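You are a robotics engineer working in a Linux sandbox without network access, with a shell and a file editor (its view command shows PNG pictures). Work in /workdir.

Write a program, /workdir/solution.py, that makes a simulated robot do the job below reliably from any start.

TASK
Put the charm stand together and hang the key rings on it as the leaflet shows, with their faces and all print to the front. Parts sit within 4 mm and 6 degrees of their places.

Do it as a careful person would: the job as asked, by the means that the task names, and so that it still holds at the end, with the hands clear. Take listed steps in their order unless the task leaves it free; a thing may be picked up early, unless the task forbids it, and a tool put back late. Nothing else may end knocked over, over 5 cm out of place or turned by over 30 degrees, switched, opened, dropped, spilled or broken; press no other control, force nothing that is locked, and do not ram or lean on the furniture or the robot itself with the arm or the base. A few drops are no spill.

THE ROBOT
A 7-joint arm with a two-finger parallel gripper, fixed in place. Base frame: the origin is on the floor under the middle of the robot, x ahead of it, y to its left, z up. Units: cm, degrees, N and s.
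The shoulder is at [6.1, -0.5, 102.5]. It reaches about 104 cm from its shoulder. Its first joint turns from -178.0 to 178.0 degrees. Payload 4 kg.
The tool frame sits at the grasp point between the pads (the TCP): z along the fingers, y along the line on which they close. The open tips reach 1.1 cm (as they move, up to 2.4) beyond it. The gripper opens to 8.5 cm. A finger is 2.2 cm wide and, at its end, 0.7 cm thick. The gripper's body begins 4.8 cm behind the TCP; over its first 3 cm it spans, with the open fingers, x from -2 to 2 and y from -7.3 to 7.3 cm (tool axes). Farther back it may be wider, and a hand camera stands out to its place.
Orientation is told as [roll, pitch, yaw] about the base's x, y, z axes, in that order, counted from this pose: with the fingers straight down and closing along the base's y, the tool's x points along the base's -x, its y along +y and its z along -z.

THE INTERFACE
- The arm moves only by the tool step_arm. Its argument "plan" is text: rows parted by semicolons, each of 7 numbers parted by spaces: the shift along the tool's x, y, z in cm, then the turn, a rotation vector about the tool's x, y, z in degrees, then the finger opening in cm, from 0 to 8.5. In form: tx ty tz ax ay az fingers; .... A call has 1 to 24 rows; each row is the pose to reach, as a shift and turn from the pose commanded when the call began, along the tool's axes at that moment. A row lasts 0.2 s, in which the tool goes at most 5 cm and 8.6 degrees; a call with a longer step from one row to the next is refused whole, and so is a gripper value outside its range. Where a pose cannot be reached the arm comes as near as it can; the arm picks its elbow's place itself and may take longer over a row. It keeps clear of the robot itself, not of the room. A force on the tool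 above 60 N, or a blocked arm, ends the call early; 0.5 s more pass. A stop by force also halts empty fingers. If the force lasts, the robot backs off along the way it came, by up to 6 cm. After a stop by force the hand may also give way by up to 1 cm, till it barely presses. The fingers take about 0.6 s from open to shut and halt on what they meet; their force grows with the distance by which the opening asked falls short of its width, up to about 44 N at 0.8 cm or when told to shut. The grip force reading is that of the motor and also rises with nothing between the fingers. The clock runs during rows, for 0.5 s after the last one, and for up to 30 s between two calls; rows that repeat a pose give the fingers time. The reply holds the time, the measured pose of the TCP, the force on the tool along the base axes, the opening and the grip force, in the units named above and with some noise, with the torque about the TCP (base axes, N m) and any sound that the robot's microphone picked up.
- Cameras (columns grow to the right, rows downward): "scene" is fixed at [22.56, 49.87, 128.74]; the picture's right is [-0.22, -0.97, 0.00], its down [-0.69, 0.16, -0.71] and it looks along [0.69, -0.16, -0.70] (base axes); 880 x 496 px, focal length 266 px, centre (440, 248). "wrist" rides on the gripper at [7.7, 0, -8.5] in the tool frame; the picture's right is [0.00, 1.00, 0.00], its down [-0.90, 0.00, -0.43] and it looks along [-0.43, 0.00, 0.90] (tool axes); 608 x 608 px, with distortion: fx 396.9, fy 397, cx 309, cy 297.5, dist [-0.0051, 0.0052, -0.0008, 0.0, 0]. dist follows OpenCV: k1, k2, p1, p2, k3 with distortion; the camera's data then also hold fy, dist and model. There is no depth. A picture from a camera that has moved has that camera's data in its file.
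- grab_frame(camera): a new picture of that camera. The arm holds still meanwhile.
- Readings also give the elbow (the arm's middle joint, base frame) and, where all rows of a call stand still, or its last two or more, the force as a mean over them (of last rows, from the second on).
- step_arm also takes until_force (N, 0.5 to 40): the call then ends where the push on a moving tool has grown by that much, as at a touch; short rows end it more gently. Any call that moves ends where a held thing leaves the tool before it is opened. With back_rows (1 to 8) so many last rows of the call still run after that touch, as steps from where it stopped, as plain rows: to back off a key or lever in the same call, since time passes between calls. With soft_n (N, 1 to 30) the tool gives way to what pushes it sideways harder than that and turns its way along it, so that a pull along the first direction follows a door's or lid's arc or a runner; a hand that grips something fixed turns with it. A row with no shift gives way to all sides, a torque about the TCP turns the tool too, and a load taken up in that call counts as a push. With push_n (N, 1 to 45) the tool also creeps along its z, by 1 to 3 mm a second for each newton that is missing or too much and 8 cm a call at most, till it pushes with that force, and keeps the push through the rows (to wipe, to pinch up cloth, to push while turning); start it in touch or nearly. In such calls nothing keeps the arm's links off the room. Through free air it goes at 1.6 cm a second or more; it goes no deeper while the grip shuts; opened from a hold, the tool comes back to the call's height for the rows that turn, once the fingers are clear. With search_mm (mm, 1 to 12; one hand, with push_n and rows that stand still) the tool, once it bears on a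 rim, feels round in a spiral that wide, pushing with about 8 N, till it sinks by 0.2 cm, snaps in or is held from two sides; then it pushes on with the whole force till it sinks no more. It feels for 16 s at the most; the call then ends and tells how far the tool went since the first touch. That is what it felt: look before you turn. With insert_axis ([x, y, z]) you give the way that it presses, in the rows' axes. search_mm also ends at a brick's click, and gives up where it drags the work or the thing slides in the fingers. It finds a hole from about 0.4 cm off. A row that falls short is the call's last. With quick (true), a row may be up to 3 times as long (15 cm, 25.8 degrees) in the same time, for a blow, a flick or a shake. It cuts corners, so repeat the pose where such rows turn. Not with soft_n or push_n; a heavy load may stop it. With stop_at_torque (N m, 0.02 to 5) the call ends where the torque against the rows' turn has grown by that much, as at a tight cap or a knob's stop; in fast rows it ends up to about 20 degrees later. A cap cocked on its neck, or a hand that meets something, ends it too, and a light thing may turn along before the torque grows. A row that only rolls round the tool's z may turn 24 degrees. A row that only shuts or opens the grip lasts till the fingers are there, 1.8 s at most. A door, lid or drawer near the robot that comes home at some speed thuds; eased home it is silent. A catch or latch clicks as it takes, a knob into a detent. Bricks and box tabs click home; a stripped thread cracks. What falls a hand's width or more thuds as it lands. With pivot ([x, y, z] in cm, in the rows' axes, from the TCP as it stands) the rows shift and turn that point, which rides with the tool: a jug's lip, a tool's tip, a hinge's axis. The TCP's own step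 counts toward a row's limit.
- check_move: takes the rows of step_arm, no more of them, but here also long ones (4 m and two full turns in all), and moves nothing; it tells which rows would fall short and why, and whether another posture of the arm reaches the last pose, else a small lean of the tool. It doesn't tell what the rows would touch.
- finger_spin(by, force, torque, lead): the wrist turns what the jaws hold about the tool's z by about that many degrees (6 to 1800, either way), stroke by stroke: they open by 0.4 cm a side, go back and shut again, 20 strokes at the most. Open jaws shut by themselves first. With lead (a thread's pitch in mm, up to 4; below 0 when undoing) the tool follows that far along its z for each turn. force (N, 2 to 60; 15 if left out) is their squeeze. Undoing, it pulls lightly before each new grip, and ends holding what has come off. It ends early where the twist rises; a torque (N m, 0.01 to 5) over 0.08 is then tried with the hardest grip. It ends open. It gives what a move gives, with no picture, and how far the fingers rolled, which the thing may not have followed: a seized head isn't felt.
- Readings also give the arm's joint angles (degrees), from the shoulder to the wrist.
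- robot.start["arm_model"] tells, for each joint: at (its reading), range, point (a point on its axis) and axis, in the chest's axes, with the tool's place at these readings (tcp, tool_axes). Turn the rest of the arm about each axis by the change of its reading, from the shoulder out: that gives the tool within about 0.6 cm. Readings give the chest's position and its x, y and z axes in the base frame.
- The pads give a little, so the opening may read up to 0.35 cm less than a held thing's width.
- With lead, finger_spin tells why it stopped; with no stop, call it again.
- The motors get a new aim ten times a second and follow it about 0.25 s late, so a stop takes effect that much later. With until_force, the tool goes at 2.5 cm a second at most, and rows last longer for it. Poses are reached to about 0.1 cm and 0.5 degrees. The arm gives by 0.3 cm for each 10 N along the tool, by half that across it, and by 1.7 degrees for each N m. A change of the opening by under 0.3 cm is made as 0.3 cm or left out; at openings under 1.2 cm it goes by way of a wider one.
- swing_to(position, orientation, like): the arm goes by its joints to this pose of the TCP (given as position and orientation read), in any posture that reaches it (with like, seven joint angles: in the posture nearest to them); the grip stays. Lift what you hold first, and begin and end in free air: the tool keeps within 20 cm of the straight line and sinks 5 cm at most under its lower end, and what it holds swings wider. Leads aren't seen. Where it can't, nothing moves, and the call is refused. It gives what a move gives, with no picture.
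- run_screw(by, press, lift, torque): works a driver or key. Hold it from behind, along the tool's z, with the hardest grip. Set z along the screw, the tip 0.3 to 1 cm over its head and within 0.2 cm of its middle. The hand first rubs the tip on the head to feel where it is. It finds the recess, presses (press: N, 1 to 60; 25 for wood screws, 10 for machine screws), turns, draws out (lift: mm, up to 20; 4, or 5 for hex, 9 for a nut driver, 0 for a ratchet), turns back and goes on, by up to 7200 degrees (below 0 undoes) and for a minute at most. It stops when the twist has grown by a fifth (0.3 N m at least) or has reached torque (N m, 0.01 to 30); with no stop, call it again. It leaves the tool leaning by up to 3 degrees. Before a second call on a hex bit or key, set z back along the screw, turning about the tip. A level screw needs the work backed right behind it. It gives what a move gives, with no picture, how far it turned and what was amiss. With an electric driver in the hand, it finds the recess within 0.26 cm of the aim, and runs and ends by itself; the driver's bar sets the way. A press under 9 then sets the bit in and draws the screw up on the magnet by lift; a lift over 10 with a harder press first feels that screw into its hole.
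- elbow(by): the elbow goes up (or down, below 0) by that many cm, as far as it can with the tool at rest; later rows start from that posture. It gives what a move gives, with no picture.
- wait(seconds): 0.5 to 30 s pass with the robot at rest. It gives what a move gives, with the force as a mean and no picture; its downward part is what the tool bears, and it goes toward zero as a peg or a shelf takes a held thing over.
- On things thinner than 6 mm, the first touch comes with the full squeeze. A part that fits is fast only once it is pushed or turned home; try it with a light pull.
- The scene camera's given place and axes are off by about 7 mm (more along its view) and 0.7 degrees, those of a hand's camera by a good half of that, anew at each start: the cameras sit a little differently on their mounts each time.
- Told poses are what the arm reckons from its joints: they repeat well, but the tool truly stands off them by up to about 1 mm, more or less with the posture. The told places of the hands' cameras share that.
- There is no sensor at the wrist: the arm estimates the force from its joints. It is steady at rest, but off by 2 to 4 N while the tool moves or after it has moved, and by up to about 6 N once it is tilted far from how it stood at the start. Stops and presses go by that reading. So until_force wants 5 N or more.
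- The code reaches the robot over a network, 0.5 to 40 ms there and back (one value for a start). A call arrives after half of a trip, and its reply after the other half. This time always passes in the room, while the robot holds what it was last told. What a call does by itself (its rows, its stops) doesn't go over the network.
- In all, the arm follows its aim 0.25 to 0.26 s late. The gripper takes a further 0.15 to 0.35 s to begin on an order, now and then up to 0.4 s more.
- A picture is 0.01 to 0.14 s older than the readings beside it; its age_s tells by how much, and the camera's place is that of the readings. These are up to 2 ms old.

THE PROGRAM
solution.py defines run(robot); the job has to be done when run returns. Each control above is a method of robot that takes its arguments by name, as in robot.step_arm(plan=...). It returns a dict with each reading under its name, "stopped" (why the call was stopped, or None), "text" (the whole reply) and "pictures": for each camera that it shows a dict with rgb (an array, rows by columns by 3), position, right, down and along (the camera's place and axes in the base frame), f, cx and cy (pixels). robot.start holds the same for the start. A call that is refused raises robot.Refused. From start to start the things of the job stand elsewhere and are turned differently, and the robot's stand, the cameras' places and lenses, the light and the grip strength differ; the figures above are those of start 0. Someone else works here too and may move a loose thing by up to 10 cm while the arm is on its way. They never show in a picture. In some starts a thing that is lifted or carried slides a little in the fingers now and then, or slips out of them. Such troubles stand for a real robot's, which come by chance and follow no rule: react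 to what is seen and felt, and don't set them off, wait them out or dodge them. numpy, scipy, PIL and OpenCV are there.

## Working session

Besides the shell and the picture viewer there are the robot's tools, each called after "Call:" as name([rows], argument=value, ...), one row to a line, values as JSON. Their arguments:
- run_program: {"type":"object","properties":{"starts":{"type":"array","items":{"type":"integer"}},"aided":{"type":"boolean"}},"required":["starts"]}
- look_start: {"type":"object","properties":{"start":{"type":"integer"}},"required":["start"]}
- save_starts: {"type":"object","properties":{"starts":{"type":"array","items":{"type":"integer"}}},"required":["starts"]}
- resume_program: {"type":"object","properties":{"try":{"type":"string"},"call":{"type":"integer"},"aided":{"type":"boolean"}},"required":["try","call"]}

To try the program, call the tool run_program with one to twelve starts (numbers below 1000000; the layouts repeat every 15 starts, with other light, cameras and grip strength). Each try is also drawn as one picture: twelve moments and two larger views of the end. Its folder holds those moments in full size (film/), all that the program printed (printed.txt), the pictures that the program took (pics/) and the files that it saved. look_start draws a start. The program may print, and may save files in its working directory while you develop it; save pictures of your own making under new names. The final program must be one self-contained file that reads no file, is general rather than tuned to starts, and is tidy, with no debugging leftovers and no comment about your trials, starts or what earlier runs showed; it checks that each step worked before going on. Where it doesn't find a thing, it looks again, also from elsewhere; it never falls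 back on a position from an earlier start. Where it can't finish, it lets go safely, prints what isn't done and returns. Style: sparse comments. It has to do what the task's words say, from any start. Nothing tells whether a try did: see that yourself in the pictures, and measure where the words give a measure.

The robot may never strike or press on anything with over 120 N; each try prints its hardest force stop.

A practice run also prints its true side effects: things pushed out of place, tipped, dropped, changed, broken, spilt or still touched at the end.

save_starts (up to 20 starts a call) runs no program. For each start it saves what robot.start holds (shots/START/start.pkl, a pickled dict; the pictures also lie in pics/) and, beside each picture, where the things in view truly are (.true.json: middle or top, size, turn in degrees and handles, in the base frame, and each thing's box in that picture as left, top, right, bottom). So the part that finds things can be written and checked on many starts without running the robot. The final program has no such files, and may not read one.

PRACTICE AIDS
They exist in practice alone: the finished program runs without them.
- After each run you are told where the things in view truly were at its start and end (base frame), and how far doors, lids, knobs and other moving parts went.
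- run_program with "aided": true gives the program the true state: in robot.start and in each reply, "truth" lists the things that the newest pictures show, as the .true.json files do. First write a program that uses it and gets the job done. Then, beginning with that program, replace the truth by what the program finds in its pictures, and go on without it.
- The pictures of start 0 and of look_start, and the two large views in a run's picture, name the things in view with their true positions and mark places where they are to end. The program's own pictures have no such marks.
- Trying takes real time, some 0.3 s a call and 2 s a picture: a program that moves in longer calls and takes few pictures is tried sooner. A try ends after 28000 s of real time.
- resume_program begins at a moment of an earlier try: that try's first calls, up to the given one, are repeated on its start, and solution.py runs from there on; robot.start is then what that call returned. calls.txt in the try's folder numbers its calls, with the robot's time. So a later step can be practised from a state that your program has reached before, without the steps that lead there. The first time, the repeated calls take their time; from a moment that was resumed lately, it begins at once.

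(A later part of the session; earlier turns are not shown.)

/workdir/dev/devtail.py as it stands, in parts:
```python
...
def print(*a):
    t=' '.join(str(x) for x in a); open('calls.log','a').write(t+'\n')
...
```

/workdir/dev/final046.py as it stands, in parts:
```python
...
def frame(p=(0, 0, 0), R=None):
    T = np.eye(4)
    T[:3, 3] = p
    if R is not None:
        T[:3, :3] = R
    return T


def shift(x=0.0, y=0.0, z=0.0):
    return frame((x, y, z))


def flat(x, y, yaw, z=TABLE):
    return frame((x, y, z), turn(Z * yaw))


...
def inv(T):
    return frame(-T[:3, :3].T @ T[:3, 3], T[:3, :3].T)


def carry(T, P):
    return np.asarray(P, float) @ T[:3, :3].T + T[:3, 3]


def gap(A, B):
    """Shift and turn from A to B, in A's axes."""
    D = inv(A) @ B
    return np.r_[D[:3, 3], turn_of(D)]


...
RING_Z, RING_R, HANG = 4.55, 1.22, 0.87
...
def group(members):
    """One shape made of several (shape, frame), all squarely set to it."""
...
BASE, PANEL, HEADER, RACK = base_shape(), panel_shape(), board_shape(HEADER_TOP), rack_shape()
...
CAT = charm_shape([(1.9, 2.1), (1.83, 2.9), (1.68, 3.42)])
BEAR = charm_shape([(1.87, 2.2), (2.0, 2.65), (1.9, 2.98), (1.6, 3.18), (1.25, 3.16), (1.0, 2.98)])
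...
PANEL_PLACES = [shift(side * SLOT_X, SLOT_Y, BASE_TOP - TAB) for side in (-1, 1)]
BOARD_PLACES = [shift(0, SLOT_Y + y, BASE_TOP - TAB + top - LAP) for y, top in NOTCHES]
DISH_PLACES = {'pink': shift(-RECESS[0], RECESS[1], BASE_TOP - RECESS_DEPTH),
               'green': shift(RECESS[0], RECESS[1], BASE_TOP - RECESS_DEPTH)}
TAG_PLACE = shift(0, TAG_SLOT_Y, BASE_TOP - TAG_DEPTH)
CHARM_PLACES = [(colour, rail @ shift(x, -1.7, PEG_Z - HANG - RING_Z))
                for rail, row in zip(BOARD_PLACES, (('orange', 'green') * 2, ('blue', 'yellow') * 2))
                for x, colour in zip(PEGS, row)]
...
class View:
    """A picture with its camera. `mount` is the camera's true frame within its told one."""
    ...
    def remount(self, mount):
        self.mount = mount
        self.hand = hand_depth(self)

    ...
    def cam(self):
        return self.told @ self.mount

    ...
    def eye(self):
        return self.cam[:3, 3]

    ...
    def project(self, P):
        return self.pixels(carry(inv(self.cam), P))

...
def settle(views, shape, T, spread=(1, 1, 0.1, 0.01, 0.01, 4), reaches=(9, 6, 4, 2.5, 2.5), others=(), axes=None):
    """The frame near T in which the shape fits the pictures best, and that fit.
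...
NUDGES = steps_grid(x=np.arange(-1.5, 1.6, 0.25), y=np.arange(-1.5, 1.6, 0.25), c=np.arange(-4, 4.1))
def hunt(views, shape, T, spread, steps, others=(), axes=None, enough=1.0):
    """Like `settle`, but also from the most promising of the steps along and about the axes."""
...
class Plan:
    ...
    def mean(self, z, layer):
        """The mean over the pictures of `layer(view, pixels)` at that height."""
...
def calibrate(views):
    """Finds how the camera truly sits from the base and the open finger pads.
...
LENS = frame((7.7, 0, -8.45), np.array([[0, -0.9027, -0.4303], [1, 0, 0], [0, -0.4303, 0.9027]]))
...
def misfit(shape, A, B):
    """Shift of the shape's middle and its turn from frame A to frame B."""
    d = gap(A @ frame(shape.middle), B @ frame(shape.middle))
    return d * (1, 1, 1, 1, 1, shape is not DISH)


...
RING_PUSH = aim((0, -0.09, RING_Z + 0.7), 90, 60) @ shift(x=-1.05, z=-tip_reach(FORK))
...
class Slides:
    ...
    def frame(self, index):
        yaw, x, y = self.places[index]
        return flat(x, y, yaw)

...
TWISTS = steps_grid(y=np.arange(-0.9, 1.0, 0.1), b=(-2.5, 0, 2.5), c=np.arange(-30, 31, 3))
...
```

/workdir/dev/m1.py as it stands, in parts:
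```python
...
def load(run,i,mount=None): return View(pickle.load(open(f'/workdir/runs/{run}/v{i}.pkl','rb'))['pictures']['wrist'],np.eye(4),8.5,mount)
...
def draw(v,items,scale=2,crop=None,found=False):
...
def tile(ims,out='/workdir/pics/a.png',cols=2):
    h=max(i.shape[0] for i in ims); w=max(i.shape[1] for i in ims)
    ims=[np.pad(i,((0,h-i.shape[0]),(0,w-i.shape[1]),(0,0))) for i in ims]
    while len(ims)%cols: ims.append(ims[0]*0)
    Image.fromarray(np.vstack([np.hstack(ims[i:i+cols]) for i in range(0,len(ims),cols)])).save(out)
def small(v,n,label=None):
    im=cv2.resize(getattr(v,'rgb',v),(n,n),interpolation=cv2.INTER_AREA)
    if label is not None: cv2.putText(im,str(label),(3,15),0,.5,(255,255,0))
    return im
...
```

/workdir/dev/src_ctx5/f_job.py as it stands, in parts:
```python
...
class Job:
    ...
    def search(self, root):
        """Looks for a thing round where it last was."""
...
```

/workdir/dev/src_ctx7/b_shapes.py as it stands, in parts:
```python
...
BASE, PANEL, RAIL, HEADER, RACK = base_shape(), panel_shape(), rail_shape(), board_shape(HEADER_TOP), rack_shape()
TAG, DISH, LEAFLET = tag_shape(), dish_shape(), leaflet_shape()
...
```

```bash
cd /workdir && cat dev/src/e2_ways.py; sed -n 60,150p dev/src/b_shapes.py; grep -n grab runs/046_start200/calls.txt | awk '{print $1,$2}' | sed 's/^[0-9]*://' | tr '\n' ';' | tail -c 900; echo; ls runs/046_start200/pics | grep png | tail -60 | tr '\n' ' '
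```

```text
# ---------------------------------------------------------------- ways to take and set a part

STANDOFF = 7.0
LOOSE = 1.5
FORK = 1.3
RING_PUSH = aim((0, -0.09, RING_Z + 0.7), 90, 60) @ shift(x=-1.05, z=-tip_reach(FORK))


def pinch(point, azimuth, tilt, width, inset):
    """Tool frame whose pads, at that opening, meet `point` at `inset` behind their tips."""
    return aim(point, azimuth, tilt) @ shift(z=inset - tip_reach(width))


def low_pinch(floor, azimuth, tilt, width, inset):
    """A pinch on the z axis whose lowest corner is at `floor`."""
    height = floor + inset * np.cos(np.radians(tilt)) + 0.95 * abs(np.sin(np.radians(tilt)))
    return pinch(Z * height, azimuth, tilt, width, inset)


class Way:
    """A grasp, in the part's frame, and the part's frames on its way in, within that of the site where it is set.

    The hand comes from `standoff` and closes at `take`, which is askew to the grasp where the part is to roll into it.
    Where the part catches, it is rocked by the `sways`."""

    def __init__(self, grasp, width, play, path, cost, sways=(), take=None, standoff=None):
        self.grasp, self.width, self.opening, self.path, self.cost = grasp, width, width + play, path, cost
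        self.sways, self.release = sways, width + (0.9 if len(sways) else 0.35)
        self.doubt = 1.15 if sways is BOARD_SWAYS else 0.35
        self.take = grasp if take is None else take
        self.standoff = self.take @ shift(z=-STANDOFF) if standoff is None else standoff

    def along(self, path, sways=(), cost=0):
        return Way(self.grasp, self.width, self.opening - self.width, path, self.cost + cost, sways, self.take)

    def taking(self, start):
        standoff, take = start @ self.standoff, start @ self.take
        return [standoff, between(standoff, take, 0.5), take, shift(z=3.5) @ take]

    def setting(self, site):
        placed = [site @ T @ self.grasp for T in self.path]
        return placed + [placed[-1] @ shift(z=-STANDOFF)]

    def room_to_take(self, shape, start, solids):
        """The least of the room and the reach that are left; below 0 if the hand can't do it."""
        taking = self.taking(start)
        reach = min(map(reach_margin, taking))
        if reach < 0:
            return reach - 0.3
        wide, own = hand_balls(self.opening), box_distance(carry(self.grasp, BODY_BALLS[:, :3]), np.eye(4), shape.boxes)
        if (own - BODY_BALLS[:, 3]).min() < 0.3:
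            return -1.0
        return min(1.5, reach, clearance(solids, wide[PAD_BALLS:], taking).min(),
                   clearance(solids, wide[:PAD_BALLS], taking).min() * 8 + 1)

    def room_to_set(self, site, solids):
        setting = self.setting(site)
        reach = min(map(reach_margin, setting))
        if reach < 0:
            return reach - 0.3
        return min(1.5, reach, clearance(solids, hand_balls(self.width + 0.4)[PAD_BALLS:], setting).min())

    def room_to_open(self, site, solids):
        return clearance(solids, hand_balls(self.opening)[:PAD_BALLS], self.setting(site)[-2:]).min() * 8 + 1

    def merit(self, room):
        return room if room < 0 else room / (1 + self.cost)


def figure_eight(along, across, rounds):
    """Rockings of growing width."""
    phase = np.linspace(0, 2 * np.pi, 23)[:, None]
    return [width * (np.sin(phase) * along + np.sin(2 * phase) * across) for width in 0.17 * np.arange(1, rounds + 1)]


PANEL_SWAYS = figure_eight((1, 0, 0, 0, 0, 0), (0, 0.3, 0, 0, 0, 0), 2)
BOARD_SWAYS = figure_eight((1, 0, 0, 0, 0, 0), (0, 0, 0, 0, 0, 4), 6)
SMALL_SWAYS = figure_eight((0, 1, 0, 0, 0, 0), (0.7, 0, 0, 0, 0, 0), 3)


def from_above(grasp, seat, depth):
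    hover = shift(z=depth + LOOSE) @ seat
    return [hover @ frame(-4 * grasp[:3, 2]), hover, shift(z=depth + 0.3) @ seat, seat]


def straight_down(seat):
    return [shift(z=z) @ seat for z in (5, 3.5, 1.3, 0)]


def heel_first(grasp, seat):
    """The tab's far corner dips into the slot and slides to its end; then the panel comes upright."""
    steps = [(-0.4, TAB + 0.3, 6), (-0.4, TAB - 0.45, 6), (0.12, TAB - 0.45, 6), (0.06, TAB - 0.55, 0)]
    tipped = [seat @ frame((0, 3.5 + y, z), turn(X * -tip)) @ shift(y=-3.5) for y, z, tip in steps]
    return from_above(grasp, seat, TAB)[:2] + tipped + [seat]


def onto_peg(seat, lean):
    """The ring passes the peg's head on its axis, and then sinks onto it; it leans about where it will bear."""
    steps = [(-5.5, 0.2, HANG + 1.0), (-2.4, 0.2, HANG), (-0.45, 0.15, HANG), (-0.45, 0.05, 0.05)]
    bearing_z = RING_Z + RING_R
    return [seat @ frame((x, y, bearing_z + z), turn(X * lean)) @ shift(z=-bearing_z) for y, x, z in steps]


def edge_on(tilt):
    """A cost for grasps in which the camera sees little of a flat part's faces."""
    return max(0, 1 - abs(tilt - 37) / 19)


def ways(shape, seat):
    """Ways for a part that stands upright."""
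    if shape is PANEL:
        for tilt, height in ((50, 7.5), (60, 8.5), (40, 10.5)):
            grasp = pinch((0, -3.0, height), 90, tilt, 2 * HALF, 1.3)
            yield Way(grasp, 2 * HALF, 2.0, heel_first(grasp, seat), abs(tilt - 50) / 40, PANEL_SWAYS)
    elif shape in (RAIL, HEADER):
        floors = (1.35, 1.8) if shape is RAIL else (HEADER_TOP - 3.0, HEADER_TOP - 2.1)
        for azimuth, tilt, floor in itertools.product((0, 180), (10, 18, 26, 34, 42, 50), floors):
            grasp, cost = low_pinch(floor, azimuth, tilt, 2 * HALF, 1.0), abs(tilt - 28) / 40 + 3 * (floor > floors[0])
            yield Way(grasp, 2 * HALF, 1.2, from_above(grasp, seat, LAP), cost, BOARD_SWAYS)
    elif shape is TAG:
        for tilt in (56, 50, 22, 40):
            grasp = low_pinch(2.1, 90, tilt, 5.0, 1.0)
            yield Way(grasp, 5.0, 1.4, from_above(grasp, seat, TAG_DEPTH), edge_on(tilt), SMALL_SWAYS)
    elif shape is DISH:
        for tilt, azimuth, spin in itertools.product((25, 35, 45, 55, 65), range(-75, 91, 15), range(30, 121, 15)):
            grasp = low_pinch(RECESS_DEPTH + 0.3, azimuth, tilt, 2 * DISH_R, 0.7)
            path = from_above(grasp, seat @ frame(R=turn(Z * (spin - azimuth))), RECESS_DEPTH)
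            cost = abs(tilt - 33) / 40 + abs(spin - 80) / 100 + abs(azimuth - 10) / 300
            yield Way(grasp, 2 * DISH_R, 1.6, path, cost, SMALL_SWAYS)
    else:
        for tilt, hanging in itertools.product((56, 50, 45, 28, 24, 20, 17, 14, 11, 8), (42, 36, 30)):
            width, floor = (3.77, 1.3) if shape is CAT else (4.03, 1.4)
            grasp, lean = shift(y=-0.25) @ low_pinch(floor, 90, tilt, width, 0.6), max(0, hanging - tilt)
            yield Way(grasp, width, 1.0, onto_peg(seat, lean), lean / 30 + edge_on(tilt), standoff=shift(z=6) @ grasp)


# ---------------------------------------------------------------- ways for a part that has fallen or is hard to reach

def axes_of(y, z):
    return np.c_[np.cross(y, z), y, z]


def pinch_sites(shape):
    """Where the finger tips may go: the deepest point, the line of closing, the side they come from, and the width."""
    if shape is RAIL:
        yield (0, -1.8, PEG_Z), X, -Y, 5.8
    for side in (-1, 1):
        if shape is PANEL:
            for z in (15.0, 18.0):
                yield (-side * HALF, 2.2, z), Y, side * X, 6.0
        elif shape in (RAIL, HEADER):
            top = 2 * shape.middle[2]
            for x in (0, -5, 5, -9.5, 9.5) + (-2, 2) * (shape is HEADER):
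                yield (x, -side * HALF, top / 2), Z, side * Y, top
                yield (x, 0, top / 2 + side * (top / 2 - 1.8)), Y, side * Z, 2 * HALF
            for z in (1.6,) if shape is RAIL else (1.2, 3.9, 6.6):
                yield (side * 11.3, 0, z), Y, side * X, 2 * HALF
        elif shape is DISH:
            for a in range(0, 180, 30):
                yield Z * (0.8 if side > 0 else DISH_TOP), heading(a), side * Z, 2 * DISH_R
        elif shape is TAG:
            yield (0, -side * 0.15, 2.7), X, side * Y, 5.0
        else:
            yield (0, -side * 0.39, 1.7), X, side * Y, 3.82


def holds(shape):
    """Ways to take a part that lies anyhow. A board taken by its faces may roll as the fingers close."""
    for point, closing, side, width in pinch_sites(shape):
        site = frame(point, axes_of(closing, side))
        lever = abs(point[0]) if shape in (RAIL, HEADER) else 0.3 * point[2] if shape is PANEL else 0
        rolls = (0, -13, 13, -26, 26) if shape is RAIL and side[2] else (0,)
        for azimuth, lean, roll in itertools.product((0, 180), (-45, -30, -15, 0, 15, 25, 35, 45, 55), rolls):
            grasp = low_pinch(0.08, azimuth, lean, width, 0.7)
            take = site @ frame(0.9 * Z, turn(X * roll)) @ shift(z=-0.9) @ grasp
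            play, cost = min(1.2 + abs(roll) / 40, 8.5 - width), abs(lean) / 60 + lever / 4 + (roll / 15) ** 2
            yield Way(site @ grasp, width, play, [], cost, take=take)


def further_ways(shape, seat):
    """Ways that take a part as it lies or stands, by one of its holds, straight to its seat."""
    for hold in holds(shape):
        grasp = hold.grasp
        from_front = grasp[1, 2] > 0 and grasp[2, 2] < 0 and grasp[2, 0] < 0
        if shape is PANEL and grasp[2, 2] <= 0:
            yield hold.along(heel_first(grasp, seat), PANEL_SWAYS)
        elif shape in (RAIL, HEADER) and hold.width < 1 and grasp[2, 2] < -0.5 and abs(grasp[0, 3]) < 7:
            yield hold.along(from_above(grasp, seat, LAP), BOARD_SWAYS, 1)
        elif shape is TAG and from_front:
            yield hold.along(from_above(grasp, seat, TAG_DEPTH), SMALL_SWAYS)
        elif shape in (CAT, BEAR) and from_front:
            yield hold.along(onto_peg(seat, 0), cost=abs(grasp[1, 2] - 0.8))


def rests(shape):
    """Frames in which a part is let go so that it comes to lie better, and how it then lies; the best come first.

    Panels go on the base, rails and the header on top of the panels, small parts on the panels' holder."""
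    if shape is PANEL:
        yield [(frame((9.5, 0, BASE_TOP + HALF), axes_of(side * Y, -X)),) * 2 for side in (-1, 1)]
    elif shape in (RAIL, HEADER):
        y, z = (1.0, 0.0) if shape is RAIL else (1.7, RAIL_TOP - LAP)
        middle = (-1.0, SLOT_Y + y, BASE_TOP - TAB + PANEL_TOP + HALF + z)
        for back, top in ((Z, -Y), (-Z, -Y), (-Z, Y), (Z, Y)):
            yield [(frame(middle, axes_of(back, top)) @ shift(z=-shape.middle[2]),) * 2]
    else:
        def tipped(spin, tilt, yaw):
            T = frame(R=turn(Z * yaw)) @ frame(2.5 * Y * (shape is not DISH), turn(X * tilt) @ turn(Z * spin))
            return shift(z=PANEL_BLOCK_TOP - carry(T, shape.outline)[:, 2].min()) @ T

        if shape is DISH:
            yield [(tipped(spin, 0, 0),) * 2 for spin in range(0, 360, 30)]
            yield [(tipped(spin, -50, 0), tipped(spin, 0, 0)) for spin in range(0, 360, 30)]
        else:
            for spin, tilt in ((180, 90), (180, 60), (180, 35), (180, 22), (0, 90)):
                yield [(tipped(spin, tilt, yaw), tipped(spin, 90, yaw)) for yaw in (0, -30, 30)]
def board_holder_shape():
    s = Shape().slab(3.5, 8.7, 0.52)
    for y, side in itertools.product((-6, 0, 6), (-1, 1)):
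        rib = (-3.5, 3.5), (y + 0.5 * side, y + 1.3 * side)
        s.rect(*rib, 1.62).box(*rib, (0, 1.62))
    return s


def rack_shape():
    s = Shape().slab(12.5, 4.5, HOLDER_TOP)
    for x, y in RACK_SLOTS:
        s.rect((x - 2.1, x + 2.1), (y - 0.51, y + 0.51), HOLDER_TOP, dark=True)
    return s


def tag_shape():
    s = Shape(0.2).prism([(-2.5, 0), (2.5, 0), (2.5, TAG_TOP), (-2.5, TAG_TOP)], X, Z, Y, 0.15)
    return s.box((-2.5, 2.5), (-0.15, 0.15), (0, TAG_TOP))


def dish_shape():
    s = Shape(0.25).circle(Z * DISH_TOP, DISH_R).circle(Z * DISH_TOP, 2.27)
    for x, y in ((2.6, 1.0), (2.3, 1.8), (1.8, 2.3), (1.0, 2.6)):
        s.box((-x, x), (-y, y), (0, DISH_TOP - 0.05))
    return s


def charm_shape(ear):
    s = Shape(0.15).circle(Z * RING_Z, RING_R, X, Z).wire(0.09)
    half = [(0, 0), (0.8, 0.03), (1.3, 0.16), (1.68, 0.42), (1.87, 0.8), (1.92, 1.4), *ear, (0.8, 2.78), (0.2, 2.83)]
    for side in (-1, 1):
        for y in (-0.38, 0.38):
            s.curve([(side * x, y, z) for x, z in half])
        s.line((side * ear[1][0], -0.38, ear[1][1]), (side * ear[1][0], 0.38, ear[1][1]))
        s.circle((side * 1.45, -0.39, 2.68), 0.21, X, Z).circle((side * 0.82, -0.39, 1.8), 0.16, X, Z, dark=True)
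    s.circle((0, -0.39, 1.0), 0.52, 1.18 * X, Z)
    for x, z in ((1.0, (0.05, 2.78)), (1.5, (0.3, 2.78)), (1.85, (0.8, 2.7))):
        s.box((-x, x), (-0.39, 0.39), z)
    for x, z, _ in (RING_R * heading(a) for a in range(0, 181, 45)):
        s.box((x - 0.02, x + 0.02), (-0.02, 0.02), (RING_Z + z - 0.02, RING_Z + z + 0.02))
    return s


def leaflet_shape():
    s = Shape(0.6).line((-21, 0, 0), (21, 0, 0))
    for x in (-21, 21):
        s.line((x, 0, 0), (x, 0, 20))
    for z in (0.9, 13.9):
        s.line((-20.1, 0, z), (20.1, 0, z))
    return s.box((-21, 21), (0.05, 12), (0, 29.7))


def group(members):
    """One shape made of several (shape, frame), all squarely set to it."""
    s = Shape()
    for shape, T in members:
        for e in np.unique(shape.edge):
            i = shape.edge == e
            s.samples(carry(T, shape.P[i]), shape.T[i] @ T[:3, :3].T, shape.D[i] @ T[:3, :3].T, shape.R[i])
        s.boxes = np.r_[s.boxes, np.stack([carry(T, shape.boxes[:, 0]), shape.boxes[:, 1] @ np.abs(T[:3, :3].T)], 1)]
    return s


BASE, PANEL, HEADER, RACK = base_shape(), panel_shape(), board_shape(HEADER_TOP), rack_shape()
(RAIL, RAIL_PEGS), TAG, DISH, LEAFLET = rail_shapes(), tag_shape(), dish_shape(), leaflet_shape()
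CAT = charm_shape([(1.9, 2.1), (1.83, 2.9), (1.68, 3.42)])
BEAR = charm_shape([(1.87, 2.2), (2.0, 2.65), (1.9, 2.98), (1.6, 3.18), (1.25, 3.16), (1.0, 2.98)])
PANEL_BLOCK, TAG_BLOCK = Shape().slab(6.5, 5.0, PANEL_BLOCK_TOP), Shape(0.2).slab(3.5, 1.8, HOLDER_TOP)
BOARD_BLOCK = board_holder_shape()
POT = Shape(0.25).circle(Z * 3.1, 1.7).box((-1.7, 1.7), (-1.0, 1.0), (0, 3.05)).box((-1.0, 1.0), (-1.7, 1.7), (0, 3.05))
PANEL_SEATS = [shift(-3.8, 0, 0.5), shift(3.8, 0, 0.5)]
BOARD_SEATS = [shift(0, y, 0.5) for y in (-6.0, 0.0, 6.0)]
TAG_SEAT = shift(z=0.4)

# Where the leaflet puts the parts, in the base's frame.
PANEL_PLACES = [shift(side * SLOT_X, SLOT_Y, BASE_TOP - TAB) for side in (-1, 1)]
BOARD_PLACES = [shift(0, SLOT_Y + y, BASE_TOP - TAB + top - LAP) for y, top in NOTCHES]
DISH_PLACES = {'pink': shift(-RECESS[0], RECESS[1], BASE_TOP - RECESS_DEPTH),
               'green': shift(RECESS[0], RECESS[1], BASE_TOP - RECESS_DEPTH)}
TAG_PLACE = shift(0, TAG_SLOT_Y, BASE_TOP - TAG_DEPTH)
CHARM_PLACES = [(colour, rail @ shift(x, -1.7, PEG_Z - HANG - RING_Z))
                for rail, row in zip(BOARD_PLACES, (('orange', 'green') * 2, ('blue', 'yellow') * 2))
                for x, colour in zip(PEGS, row)]


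# ---------------------------------------------------------------- the hand

PIXEL_ORIGIN = -0.5


def tip_reach(width):
166 294.8;170 298.8;174 306.6;177 310.5;179 312.9;184 320.3;188 323.3;192 331.6;195 334.6;197 337.0;200 341.1;203 345.0;207 349.5;211 357.1;214 360.5;216 363.1;221 370.5;225 374.6;229 382.7;232 386.6;234 389.0;239 396.7;243 400.2;247 407.8;250 411.3;252 413.6;257 421.2;261 425.2;265 432.7;268 436.6;270 438.9;275 446.4;278 449.4;284 459.2;290 467.5;293 470.6;297 475.3;300 478.6;303 481.8;307 486.4;310 489.8;313 492.9;317 497.6;320 501.0;323 504.3;327 509.0;330 512.5;333 515.7;337 520.4;340 523.6;343 526.6;347 531.3;350 534.5;353 537.4;357 542.0;360 545.4;366 553.6;369 556.2;375 564.5;378 567.0;384 574.8;388 578.4;392 586.3;395 589.6;397 592.1;402 599.6;406 602.7;410 610.1;413 613.2;415 615.5;420 623.2;424 626.5;428 633.8;431 637.4;433 639.8;438 647.5;442 651.2;446 658.8;449 662.7;451 665.1;456 672.8;459 675.4;465 683.2;468 685.6;474 693.3;477 695.8;483 704.0;486 706.4;492 714.1;498 722.3;
305_wrist.png 310_wrist.png 313_wrist.png 320_wrist.png 326_wrist.png 329_wrist.png 333_wrist.png 336_wrist.png 340_wrist.png 344_wrist.png 347_wrist.png 350_wrist.png 354_wrist.png 357_wrist.png 360_wrist.png 365_wrist.png 368_wrist.png 371_wrist.png 375_wrist.png 378_wrist.png 381_wrist.png 385_wrist.png 389_wrist.png 392_wrist.png 396_wrist.png 399_wrist.png 405_wrist.png 408_wrist.png 415_wrist.png 418_wrist.png 424_wrist.png 428_wrist.png 432_wrist.png 435_wrist.png 437_wrist.png 443_wrist.png 447_wrist.png 451_wrist.png 454_wrist.png 456_wrist.png 461_wrist.png 466_wrist.png 470_wrist.png 473_wrist.png 475_wrist.png 480_wrist.png 484_wrist.png 488_wrist.png 492_wrist.png 494_wrist.png 499_wrist.png 502_wrist.png 508_wrist.png 511_wrist.png 517_wrist.png 520_wrist.png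 527_wrist.png 530_wrist.png 536_wrist.png 542_wrist.png 
```

```bash
cd /workdir && cat >> dev/m1.py <<'E'
def finalviews(run):
    """pictures of a final-build run: {call: pic}"""
    d='/workdir/runs/'+run
    calls=[int(l.split()[0]) for l in open(d+'/calls.txt') if 'grab_frame' in l]
    fs=sorted(glob.glob(d+'/pics/*_wrist.png'))[1:]
    assert len(fs)==len(calls),(len(fs),len(calls))
    out={}
    for c,f in zip(calls,fs):
        p=json.load(open(f[:-3]+'json')); p['rgb']=np.array(Image.open(f).convert('RGB')); out[c]=p
    return out
def mkview(p,width,mount=None,lens=None):
    v=View(p,np.eye(4),width,mount); v.tool=v.cam@inv(lens) if lens is not None else v.told@inv(LENS); v.remount(v.mount); return v
E
cat > dev/t113.py <<'E'
from m1 import *
P=finalviews('046_start200')
ks=[275,278,284,290,293,297,300,303]
tile([small(P[k]['rgb'][60:460,104:504],400,k) for k in ks],cols=4)
E
cd dev && python3 t113.py; sed -n 276,304p ../runs/046_start200/calls.txt | tr '\n' ';'
```

```text
276 446.8 s check_move;277 449.4 s step_arm;278 449.4 s grab_frame;279 453.5 s step_arm;280 456.2 s step_arm;281 457.7 s step_arm;282 457.8 s check_move;283 459.2 s step_arm;284 459.2 s grab_frame;285 461.7 s step_arm;286 464.6 s step_arm;287 466.1 s step_arm;288 466.2 s check_move;289 467.5 s step_arm;290 467.5 s grab_frame;291 468.4 s check_move;292 470.6 s step_arm;293 470.6 s grab_frame;294 472.6 s step_arm;295 473.8 s step_arm;296 475.3 s step_arm;297 475.3 s grab_frame;298 476.4 s check_move;299 478.6 s step_arm;300 478.6 s grab_frame;301 479.6 s check_move;302 481.8 s step_arm;303 481.8 s grab_frame;304 483.8 s step_arm;
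```

View /workdir/pics/a.png

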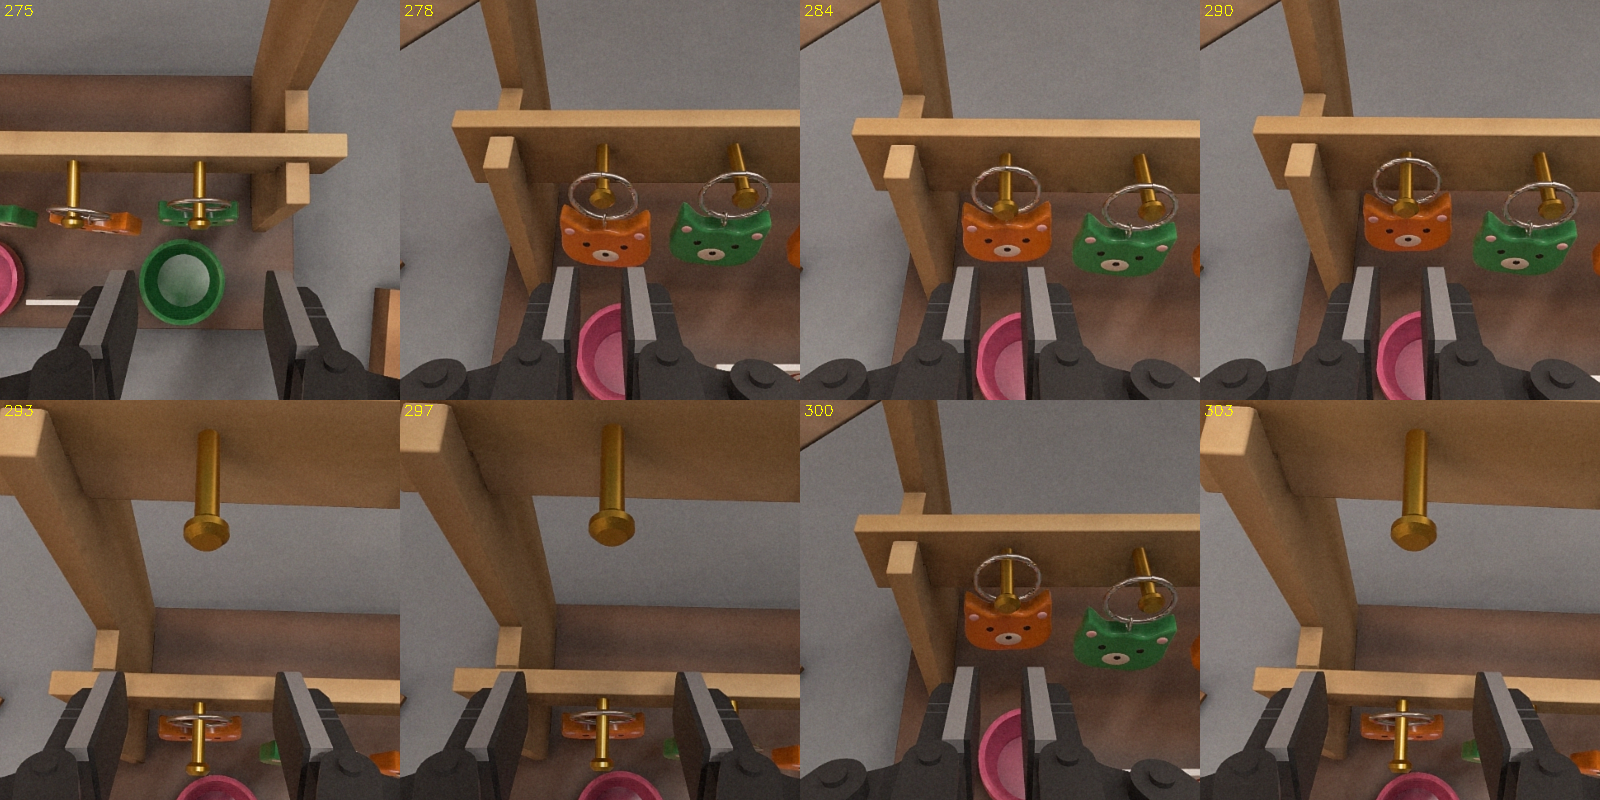

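```bash
cd /workdir && grep -l rehang runs/*/calls.log | tr '\n' ' '; cat > dev/t114.py <<'E'
import glob,re,numpy as np
rows=[]
for f in sorted(glob.glob('/workdir/runs/0[3-4]*/calls.log')):
    L=[l for l in open(f) if l.startswith(('seen','push','STEP','! rehang'))]
    for i,l in enumerate(L):
        if l.startswith('push') and i+1<len(L) and L[i+1].startswith('seen') and L[i-1].startswith('seen'):
            g=lambda s:[float(x) for x in re.search(r'\[(.*)\]',s).group(1).split()]+[float(s.split(']')[1].split()[0])]
            a,b=g(L[i-1]),g(L[i+1])
            first=not L[i-2].startswith('push')
            rows.append((float(l.split()[1]),a[1],a[5],b[1],b[5],b[6],first,i+2<len(L) and L[i+2].startswith('push')))
r=np.array(rows); np.set_printoptions(suppress=True,precision=2,linewidth=150)
print(len(r))
for first in (1,0):
    s=r[r[:,6]==first]; print('first' if first else 'later',len(s),'again',s[:,7].mean())
    print(' before y',np.percentile(s[:,1],[0,5,50,95,100]),'twist',np.percentile(s[:,2],[0,5,50,95,100]))
    print(' depth',np.percentile(s[:,0],[0,5,50,95,100]))
    print(' after-depth',np.percentile(s[:,3]-s[:,0],[0,1,5,50,95,99,100]),'twist',np.percentile(s[:,4],[0,1,5,50,95,99,100]),'share',np.percentile(s[:,5],[0,5,50]))
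s=r[r[:,6]==0]; print(s[np.argsort(s[:,0]-s[:,3])][:12]); 
s=r[r[:,6]==1]; print(s[np.argsort(s[:,0]-s[:,3])][:6])
E
python3 dev/t114.py
cat > dev/t115.py <<'E'
from m1 import *
run=sys.argv[1]
P=finalviews(run); ks=sorted(P)
V=[mkview(P[k],8.5) for k in ks[:5]]
mount,lens=calibrate(V); print(gap(np.eye(4),mount).round(2))
pickle.dump((mount,lens),open(f'/workdir/dev/data/{run}_cal.pkl','wb'))
E
cd dev; python3 t115.py 046_start200; python3 t115.py 046_start207
```

```text
387
first 321 again 0.1806853582554517
 before y [-0.95 -0.87 -0.49 -0.31 -0.19] twist [-41.25 -11.99  -1.41   2.06  11.85]
 depth [0. 0. 0. 0. 0.]
 after-depth [-0.3  -0.23 -0.16 -0.06  0.05  0.1   0.11] twist [-27.8   -7.1   -5.41  -0.34   1.81   3.6    6.35] share [0.7  0.8  0.86]
later 66 again 0.12121212121212122
 before y [-0.3  -0.23 -0.14 -0.01  0.09] twist [-27.8   -8.2   -4.42   3.61   6.35]
 depth [0.08 0.08 0.08 0.16 0.24]
 after-depth [-0.16 -0.16 -0.15 -0.05  0.04  0.07  0.1 ] twist [-11.3   -8.25  -4.36  -1.04   1.7    3.52   3.56] share [0.8  0.82 0.87]
[[ 0.08 -0.13 -3.38  0.18  0.23  0.86  0.    0.  ]
 [ 0.09 -0.06 -3.61  0.14  0.78  0.82  0.    0.  ]
 [ 0.08 -0.27 -8.54  0.12  0.06  0.86  0.    0.  ]
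 [ 0.08 -0.13 -4.78  0.12  0.01  0.85  0.    0.  ]
 [ 0.08 -0.11 -4.41  0.11 -0.17  0.82  0.    0.  ]
 [ 0.08 -0.13 -6.75  0.11  0.12  0.84  0.    0.  ]
 [ 0.08 -0.14 -4.5   0.11 -1.91  0.84  0.    0.  ]
 [ 0.08 -0.18 -4.9   0.1  -0.4   0.81  0.    0.  ]
 [ 0.08 -0.14 -5.28  0.09 -0.69  0.87  0.    0.  ]
 [ 0.08 -0.16  4.41  0.09  0.68  0.84  0.    0.  ]
 [ 0.08 -0.19 -3.74  0.08 -0.79  0.85  0.    0.  ]
 [ 0.08 -0.16 -3.51  0.08 -0.16  0.89  0.    0.  ]]
[[ 0.   -0.54 -3.85  0.11 -0.04  0.82  1.    0.  ]
 [ 0.   -0.32  0.07  0.11  0.73  0.85  1.    0.  ]
 [ 0.   -0.49  0.79  0.1   0.9   0.85  1.    0.  ]
 [ 0.   -0.49 -1.7   0.1   0.71  0.82  1.    0.  ]
 [ 0.   -0.45  0.53  0.09 -0.19  0.83  1.    0.  ]
 [ 0.   -0.49 -2.87  0.09 -0.22  0.87  1.    0.  ]]
[ 0.14  0.49  0.18  0.22 -0.27 -0.43]
[ 0.06 -0.41 -0.72 -0.1   0.12  0.17]
```

```bash
cd /workdir/dev && cat > t116.py <<'E'
from m1 import *
def stand():
    mem=[(BASE,np.eye(4))]+[(PANEL,T) for T in PANEL_PLACES]+list(zip((RAIL,RAIL,HEADER),BOARD_PLACES))+[(DISH,T) for T in DISH_PLACES.values()]+[(TAG,TAG_PLACE)]
    return mem
def meas(run,ks,B,k,width=1.3,scale=3):
    P=finalviews(run); mount,lens=pickle.load(open(f'/workdir/dev/data/{run}_cal.pkl','rb'))
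    mem=stand(); W=group(mem); ims=[]
    for c in ks:
        v=mkview(P[c],width,mount,lens)
        shapes=[CAT]*4+[BEAR]*4
        T,fit=hunt([v],W,B,(0.7,0.7,0.1,0.1,0.1,2),NUDGES,(),frame(B[:3,3]),0.58)
        place=CHARM_PLACES[k][1]; S=shapes[k]
        others=[(T@U,s.boxes) for s,U in mem]+[(T@p,s.boxes) for i,((_,p),s) in enumerate(zip(CHARM_PLACES,shapes)) if i!=k and (i<4 or k>3)]
        U0=T@place@shift(y=-0.3)
        U,f2=hunt([v],S,U0,(0.08,0.4,0.02,0.4,2,8),TWISTS,others,U0@shift(z=RING_Z+RING_R),0.78)
        U3,f3=hunt([v],S,U0,(0.08,0.4,0.02,0.4,2,8),TWISTS,others,U0@shift(z=RING_Z+RING_R),1.1)
        print(c,'base',gap(B,T).round(2),round(fit.share,2),'charm',misfit(S,T@place,U).round(2),round(f2.share,2),round(f2.snugness,2),'full',misfit(S,T@place,U3).round(2),round(f3.share,2),round(f3.snugness,2),'tool',gap(T@place@shift(y=-3.5)@RING_PUSH,v.tool).round(2))
        im=draw(v,[(W,T),(S,U,others)],scale); u=v.project(carry(U,Z*3))*scale
        u=np.clip(u,260,608*scale-260).astype(int)
        ims.append(im[u[1]-260:u[1]+260,u[0]-260:u[0]+260])
    return ims
if __name__=='__main__':
    ims=meas('046_start200',[278,284,290],flat(63.6,38.7,-14),0)
    P=finalviews('046_start207'); print(sorted(P)[-16:]); print(open('/workdir/runs/046_start207/calls.txt').read().split('\n')[-52:])
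    tile(ims,cols=3)
E
python3 t116.py
```

```text
278 base [-0.17  0.6  -0.07 -0.03  0.04  0.41] 0.65 charm [ 0.17 -0.64  0.    0.22 -2.17 -6.75] 0.85 0.62 full [ 0.17 -0.64  0.    0.22 -2.17 -6.75] 0.85 0.62 tool [-0.21  0.09 -0.5   0.1   0.34  0.42]
284 base [-0.05  0.23  0.18 -0.02  0.13  0.84] 0.74 charm [-0.    0.36 -0.01  0.55 -0.89  0.64] 0.9 0.64 full [-0.    0.36 -0.01  0.55 -0.89  0.64] 0.9 0.64 tool [ 0.01 -0.17  0.45 -0.16  0.21  0.04]
290 base [-0.13  0.58 -0.07 -0.02  0.05  0.43] 0.69 charm [ 0.13  0.6   0.    0.77 -1.24  1.33] 0.79 0.6 full [ 0.13  0.6   0.    0.77 -1.24  1.33] 0.79 0.6 tool [ 0.01 -0.01 -0.1   0.22  0.2  -0.08]
[432, 434, 439, 443, 447, 450, 452, 457, 460, 466, 469, 475, 478, 484, 487, 493]
['449 737.3 s step_arm', '450 737.4 s grab_frame', '451 739.7 s step_arm', '452 739.8 s grab_frame', '453 742.0 s step_arm', '454 743.6 s step_arm', '455 744.9 s step_arm', '456 747.2 s step_arm', '457 747.3 s grab_frame', '458 748.1 s check_move', '459 750.8 s step_arm', '460 750.9 s grab_frame', '461 753.0 s step_arm', '462 755.7 s step_arm', '463 757.3 s step_arm', '464 757.4 s check_move', '465 758.8 s step_arm', '466 758.8 s grab_frame', '467 759.1 s check_move', '468 760.9 s step_arm', '469 760.9 s grab_frame', '470 763.6 s step_arm', '471 766.3 s step_arm', '472 767.8 s step_arm', '473 767.9 s check_move', '474 769.3 s step_arm', '475 769.4 s grab_frame', '476 770.2 s check_move', '477 772.0 s step_arm', '478 772.0 s grab_frame', '479 774.6 s step_arm', '480 777.3 s step_arm', '481 778.9 s step_arm', '482 779.0 s check_move', '483 780.4 s step_arm', '484 780.4 s grab_frame', '485 780.7 s check_move', '486 782.5 s step_arm', '487 782.5 s grab_frame', '488 785.1 s step_arm', '489 787.8 s step_arm', '490 789.4 s step_arm', '491 789.5 s check_move',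 '492 790.9 s step_arm', '493 790.9 s grab_frame', '494 791.9 s check_move', '495 791.9 s check_move', '496 791.9 s check_move', '497 792.0 s check_move', '498 792.0 s check_move', '499 795.3 s step_arm', '']
```

View /workdir/pics/a.png

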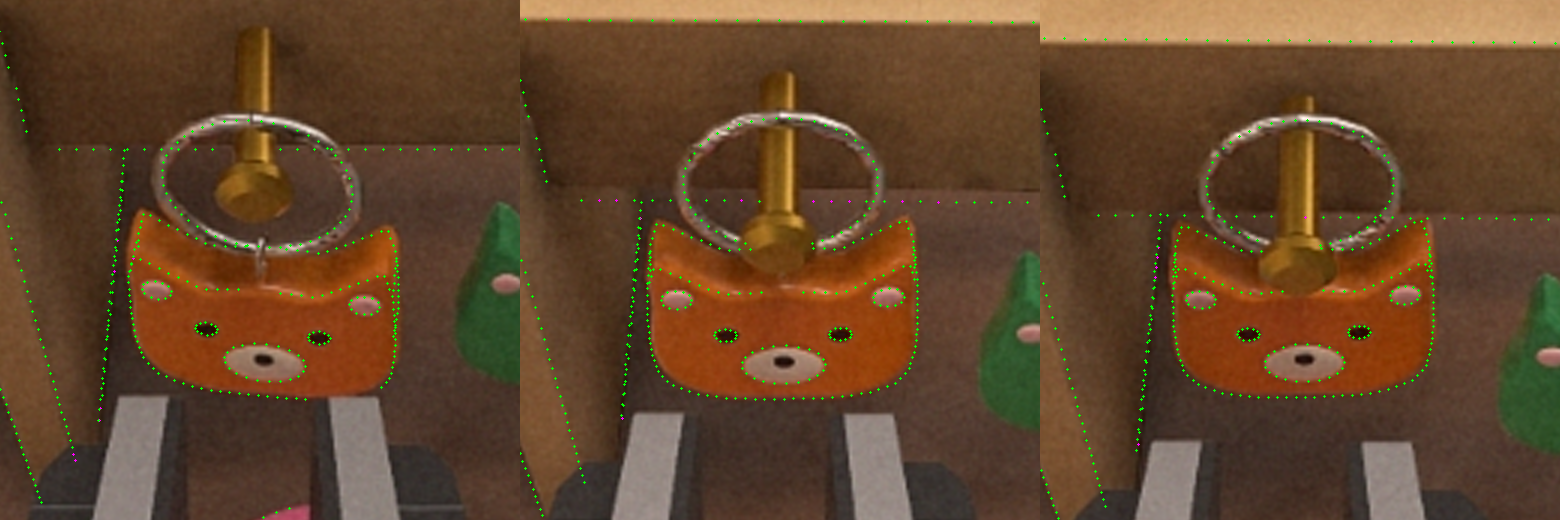

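```bash
cd /workdir/dev && cat > t117.py <<'E'
from t116 import *
run='046_start200'; P=finalviews(run); mount,lens=pickle.load(open(f'/workdir/dev/data/{run}_cal.pkl','rb'))
W=group(stand()); B=flat(63.6,38.7,-14); ims=[]
for c in [252,257,270,275,278,284,290,293,297,300]:
    v=mkview(P[c],1.3 if c in (278,284,290,300) else 4.5,mount,lens); s=''
    for dy in (0,0.3,0.6):
        T,fit=settle([v],W,B@shift(y=dy),(0.7,0.7,0.1,0.1,0.1,2),(6,4,2.5,2.5),(),frame(B[:3,3]))
        s+=' | %s %.2f %.2f'%(gap(B,T)[[0,1,2,5]].round(2),fit.share,fit.snugness)
        if c==278 and dy in (0,0.6): ims.append(draw(v,[(W,T)],1.4))
    print(c,s)
tile(ims)
E
python3 t117.py; sed -n 1,59p src/b_shapes.py
```

```text
252  | [-0.15  0.19 -0.01  0.3 ] 0.68 0.55 | [-0.07  0.29 -0.18  0.33] 0.65 0.49 | [-0.1   0.52 -0.04 -0.4 ] 0.47 0.32
257  | [-0.19  0.19  0.01  0.4 ] 0.71 0.51 | [-0.19  0.19  0.01  0.41] 0.72 0.51 | [-0.14  0.35 -0.05 -0.22] 0.47 0.34
270  | [-0.15  0.09 -0.03  0.26] 0.70 0.51 | [-0.11  0.13 -0.07  0.27] 0.61 0.43 | [-0.07  0.61 -0.14 -0.11] 0.41 0.28
275  | [-0.13  0.09 -0.13  0.48] 0.74 0.51 | [-0.12  0.09 -0.14  0.51] 0.74 0.51 | [-0.14  0.55 -0.03 -0.33] 0.39 0.26
278  | [-0.12  0.23 -0.03  0.48] 0.56 0.37 | [-0.11  0.42  0.07  0.63] 0.69 0.51 | [-0.17  0.6  -0.07  0.43] 0.65 0.53
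284  | [-0.05  0.23  0.18  0.84] 0.74 0.51 | [-0.1   0.41  0.04  0.66] 0.75 0.54 | [-0.16  0.58 -0.1   0.48] 0.68 0.55
290  | [-0.07  0.22  0.06  0.48] 0.53 0.39 | [-0.08  0.42  0.05  0.63] 0.72 0.54 | [-0.13  0.58 -0.07  0.43] 0.68 0.55
293  | [-0.17  0.3  -0.02  0.6 ] 0.73 0.52 | [-0.19  0.3  -0.03  0.53] 0.76 0.53 | [-0.25  0.35 -0.02  0.26] 0.57 0.40
297  | [-0.2   0.3  -0.02  0.51] 0.79 0.55 | [-0.2   0.3  -0.02  0.51] 0.79 0.56 | [-0.24  0.33  0.    0.09] 0.43 0.30
300  | [-0.05  0.19  0.18  0.71] 0.71 0.50 | [-0.1   0.4   0.    0.54] 0.73 0.52 | [-0.15  0.57 -0.09  0.4 ] 0.69 0.54

# ---------------------------------------------------------------- the kit
# Each part has x to the right, y to the back and z up from its foot.

BASE_TOP, SLOT_X, SLOT_Y, RECESS, TAG_SLOT_Y = 2.4, 11.2, 3.0, (6.2, -5.5), -6.6
TAB, STEP_TOP, PANEL_TOP, NOTCH = 1.9, 13.1, 21.9, 1.43
NOTCHES = ((-3.0, STEP_TOP), (1.0, PANEL_TOP), (3.6, PANEL_TOP))
RAIL_TOP, HEADER_TOP, PEGS, PEG_Z = 3.2, 7.8, (-7.5, -2.5, 2.5, 7.5), 2.2
HALF = 0.45
RING_Z, RING_R, HANG = 4.55, 1.22, 0.87
TAG_DEPTH, RECESS_DEPTH, LAP = 1.0, 0.5, 2 * NOTCH
TAG_TOP, DISH_TOP, DISH_R, HOLDER_TOP, PANEL_BLOCK_TOP = 4.2, 2.2, 2.6, 1.5, 2.4
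LEAFLET_REST = frame(Z * (TABLE + 0.55), turn(X * -30))
RACK_SLOTS = [(x, y) for y in (-3.0, 3.0) for x in (-9.3, -3.1, 3.1, 9.3)]


def notch(middle, rim, floor):
    side = [(0.65, rim), (0.48, rim + 0.17 * np.sign(floor - rim)), (0.48, floor)]
    return [(middle - d, z) for d, z in side] + [(middle + d, z) for d, z in side[::-1]]


def base_shape():
    s = Shape().slab(13.5, 8.5, BASE_TOP)
    for side in (-1, 1):
        s.rect(side * SLOT_X + np.array([-0.48, 0.48]), (SLOT_Y - 3.52, SLOT_Y + 3.52), BASE_TOP, dark=True)
        s.circle((side * RECESS[0], RECESS[1], BASE_TOP), 2.15, dark=True)
    return s.rect((-2.55, 2.55), (TAG_SLOT_Y - 0.18, TAG_SLOT_Y + 0.18), BASE_TOP, dark=True)


def panel_shape():
    low, mid, high = (notch(y, top, top - NOTCH) for y, top in NOTCHES)
    outline = [(-5.2, TAB), (-5.2, STEP_TOP), *low, (-0.8, STEP_TOP), (-0.8, PANEL_TOP), *mid, *high,
               (5.2, PANEL_TOP), (5.2, TAB)]
    s = Shape(0.25).prism(outline, Y, Z, X, HALF)
    for (y0, z0), (y1, z1) in zip(outline, outline[1:]):
        if y0 != y1:
            s.box((-HALF, HALF), (y0, y1), (TAB, min(z0, z1)))
    return s.box((-HALF, HALF), (-3.5, 3.5), (0, TAB + 1))


def board_shape(top):
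    outline = [(-13, 0), *notch(-SLOT_X, 0, NOTCH), *notch(SLOT_X, 0, NOTCH), (13, 0)]
    s = Shape(0.25).prism(outline + [(13, top), (-13, top)], X, Z, Y, HALF)
    for (x0, z0), (x1, z1) in zip(outline, outline[1:]):
        if x0 != x1:
            s.box((x0, x1), (-HALF, HALF), (max(z0, z1), top))
    return s


def rail_shapes():
    """The rail, and apart from it the edges of its pegs."""
    rail, pegs = board_shape(RAIL_TOP), Shape(0.25).box((-13, 13), (-HALF, HALF), (0, RAIL_TOP))
    for x in PEGS:
        for r, y0, y1 in ((0.225, -0.5, -2.6), (0.4, -2.65, -3.15)):
            pegs.line((x, y0, PEG_Z), (x, y1, PEG_Z)).wire(r)
            rail.box((x - 0.8 * r, x + 0.8 * r), (y0, y1), (PEG_Z - 0.8 * r, PEG_Z + 0.8 * r))
    return rail, pegs
```

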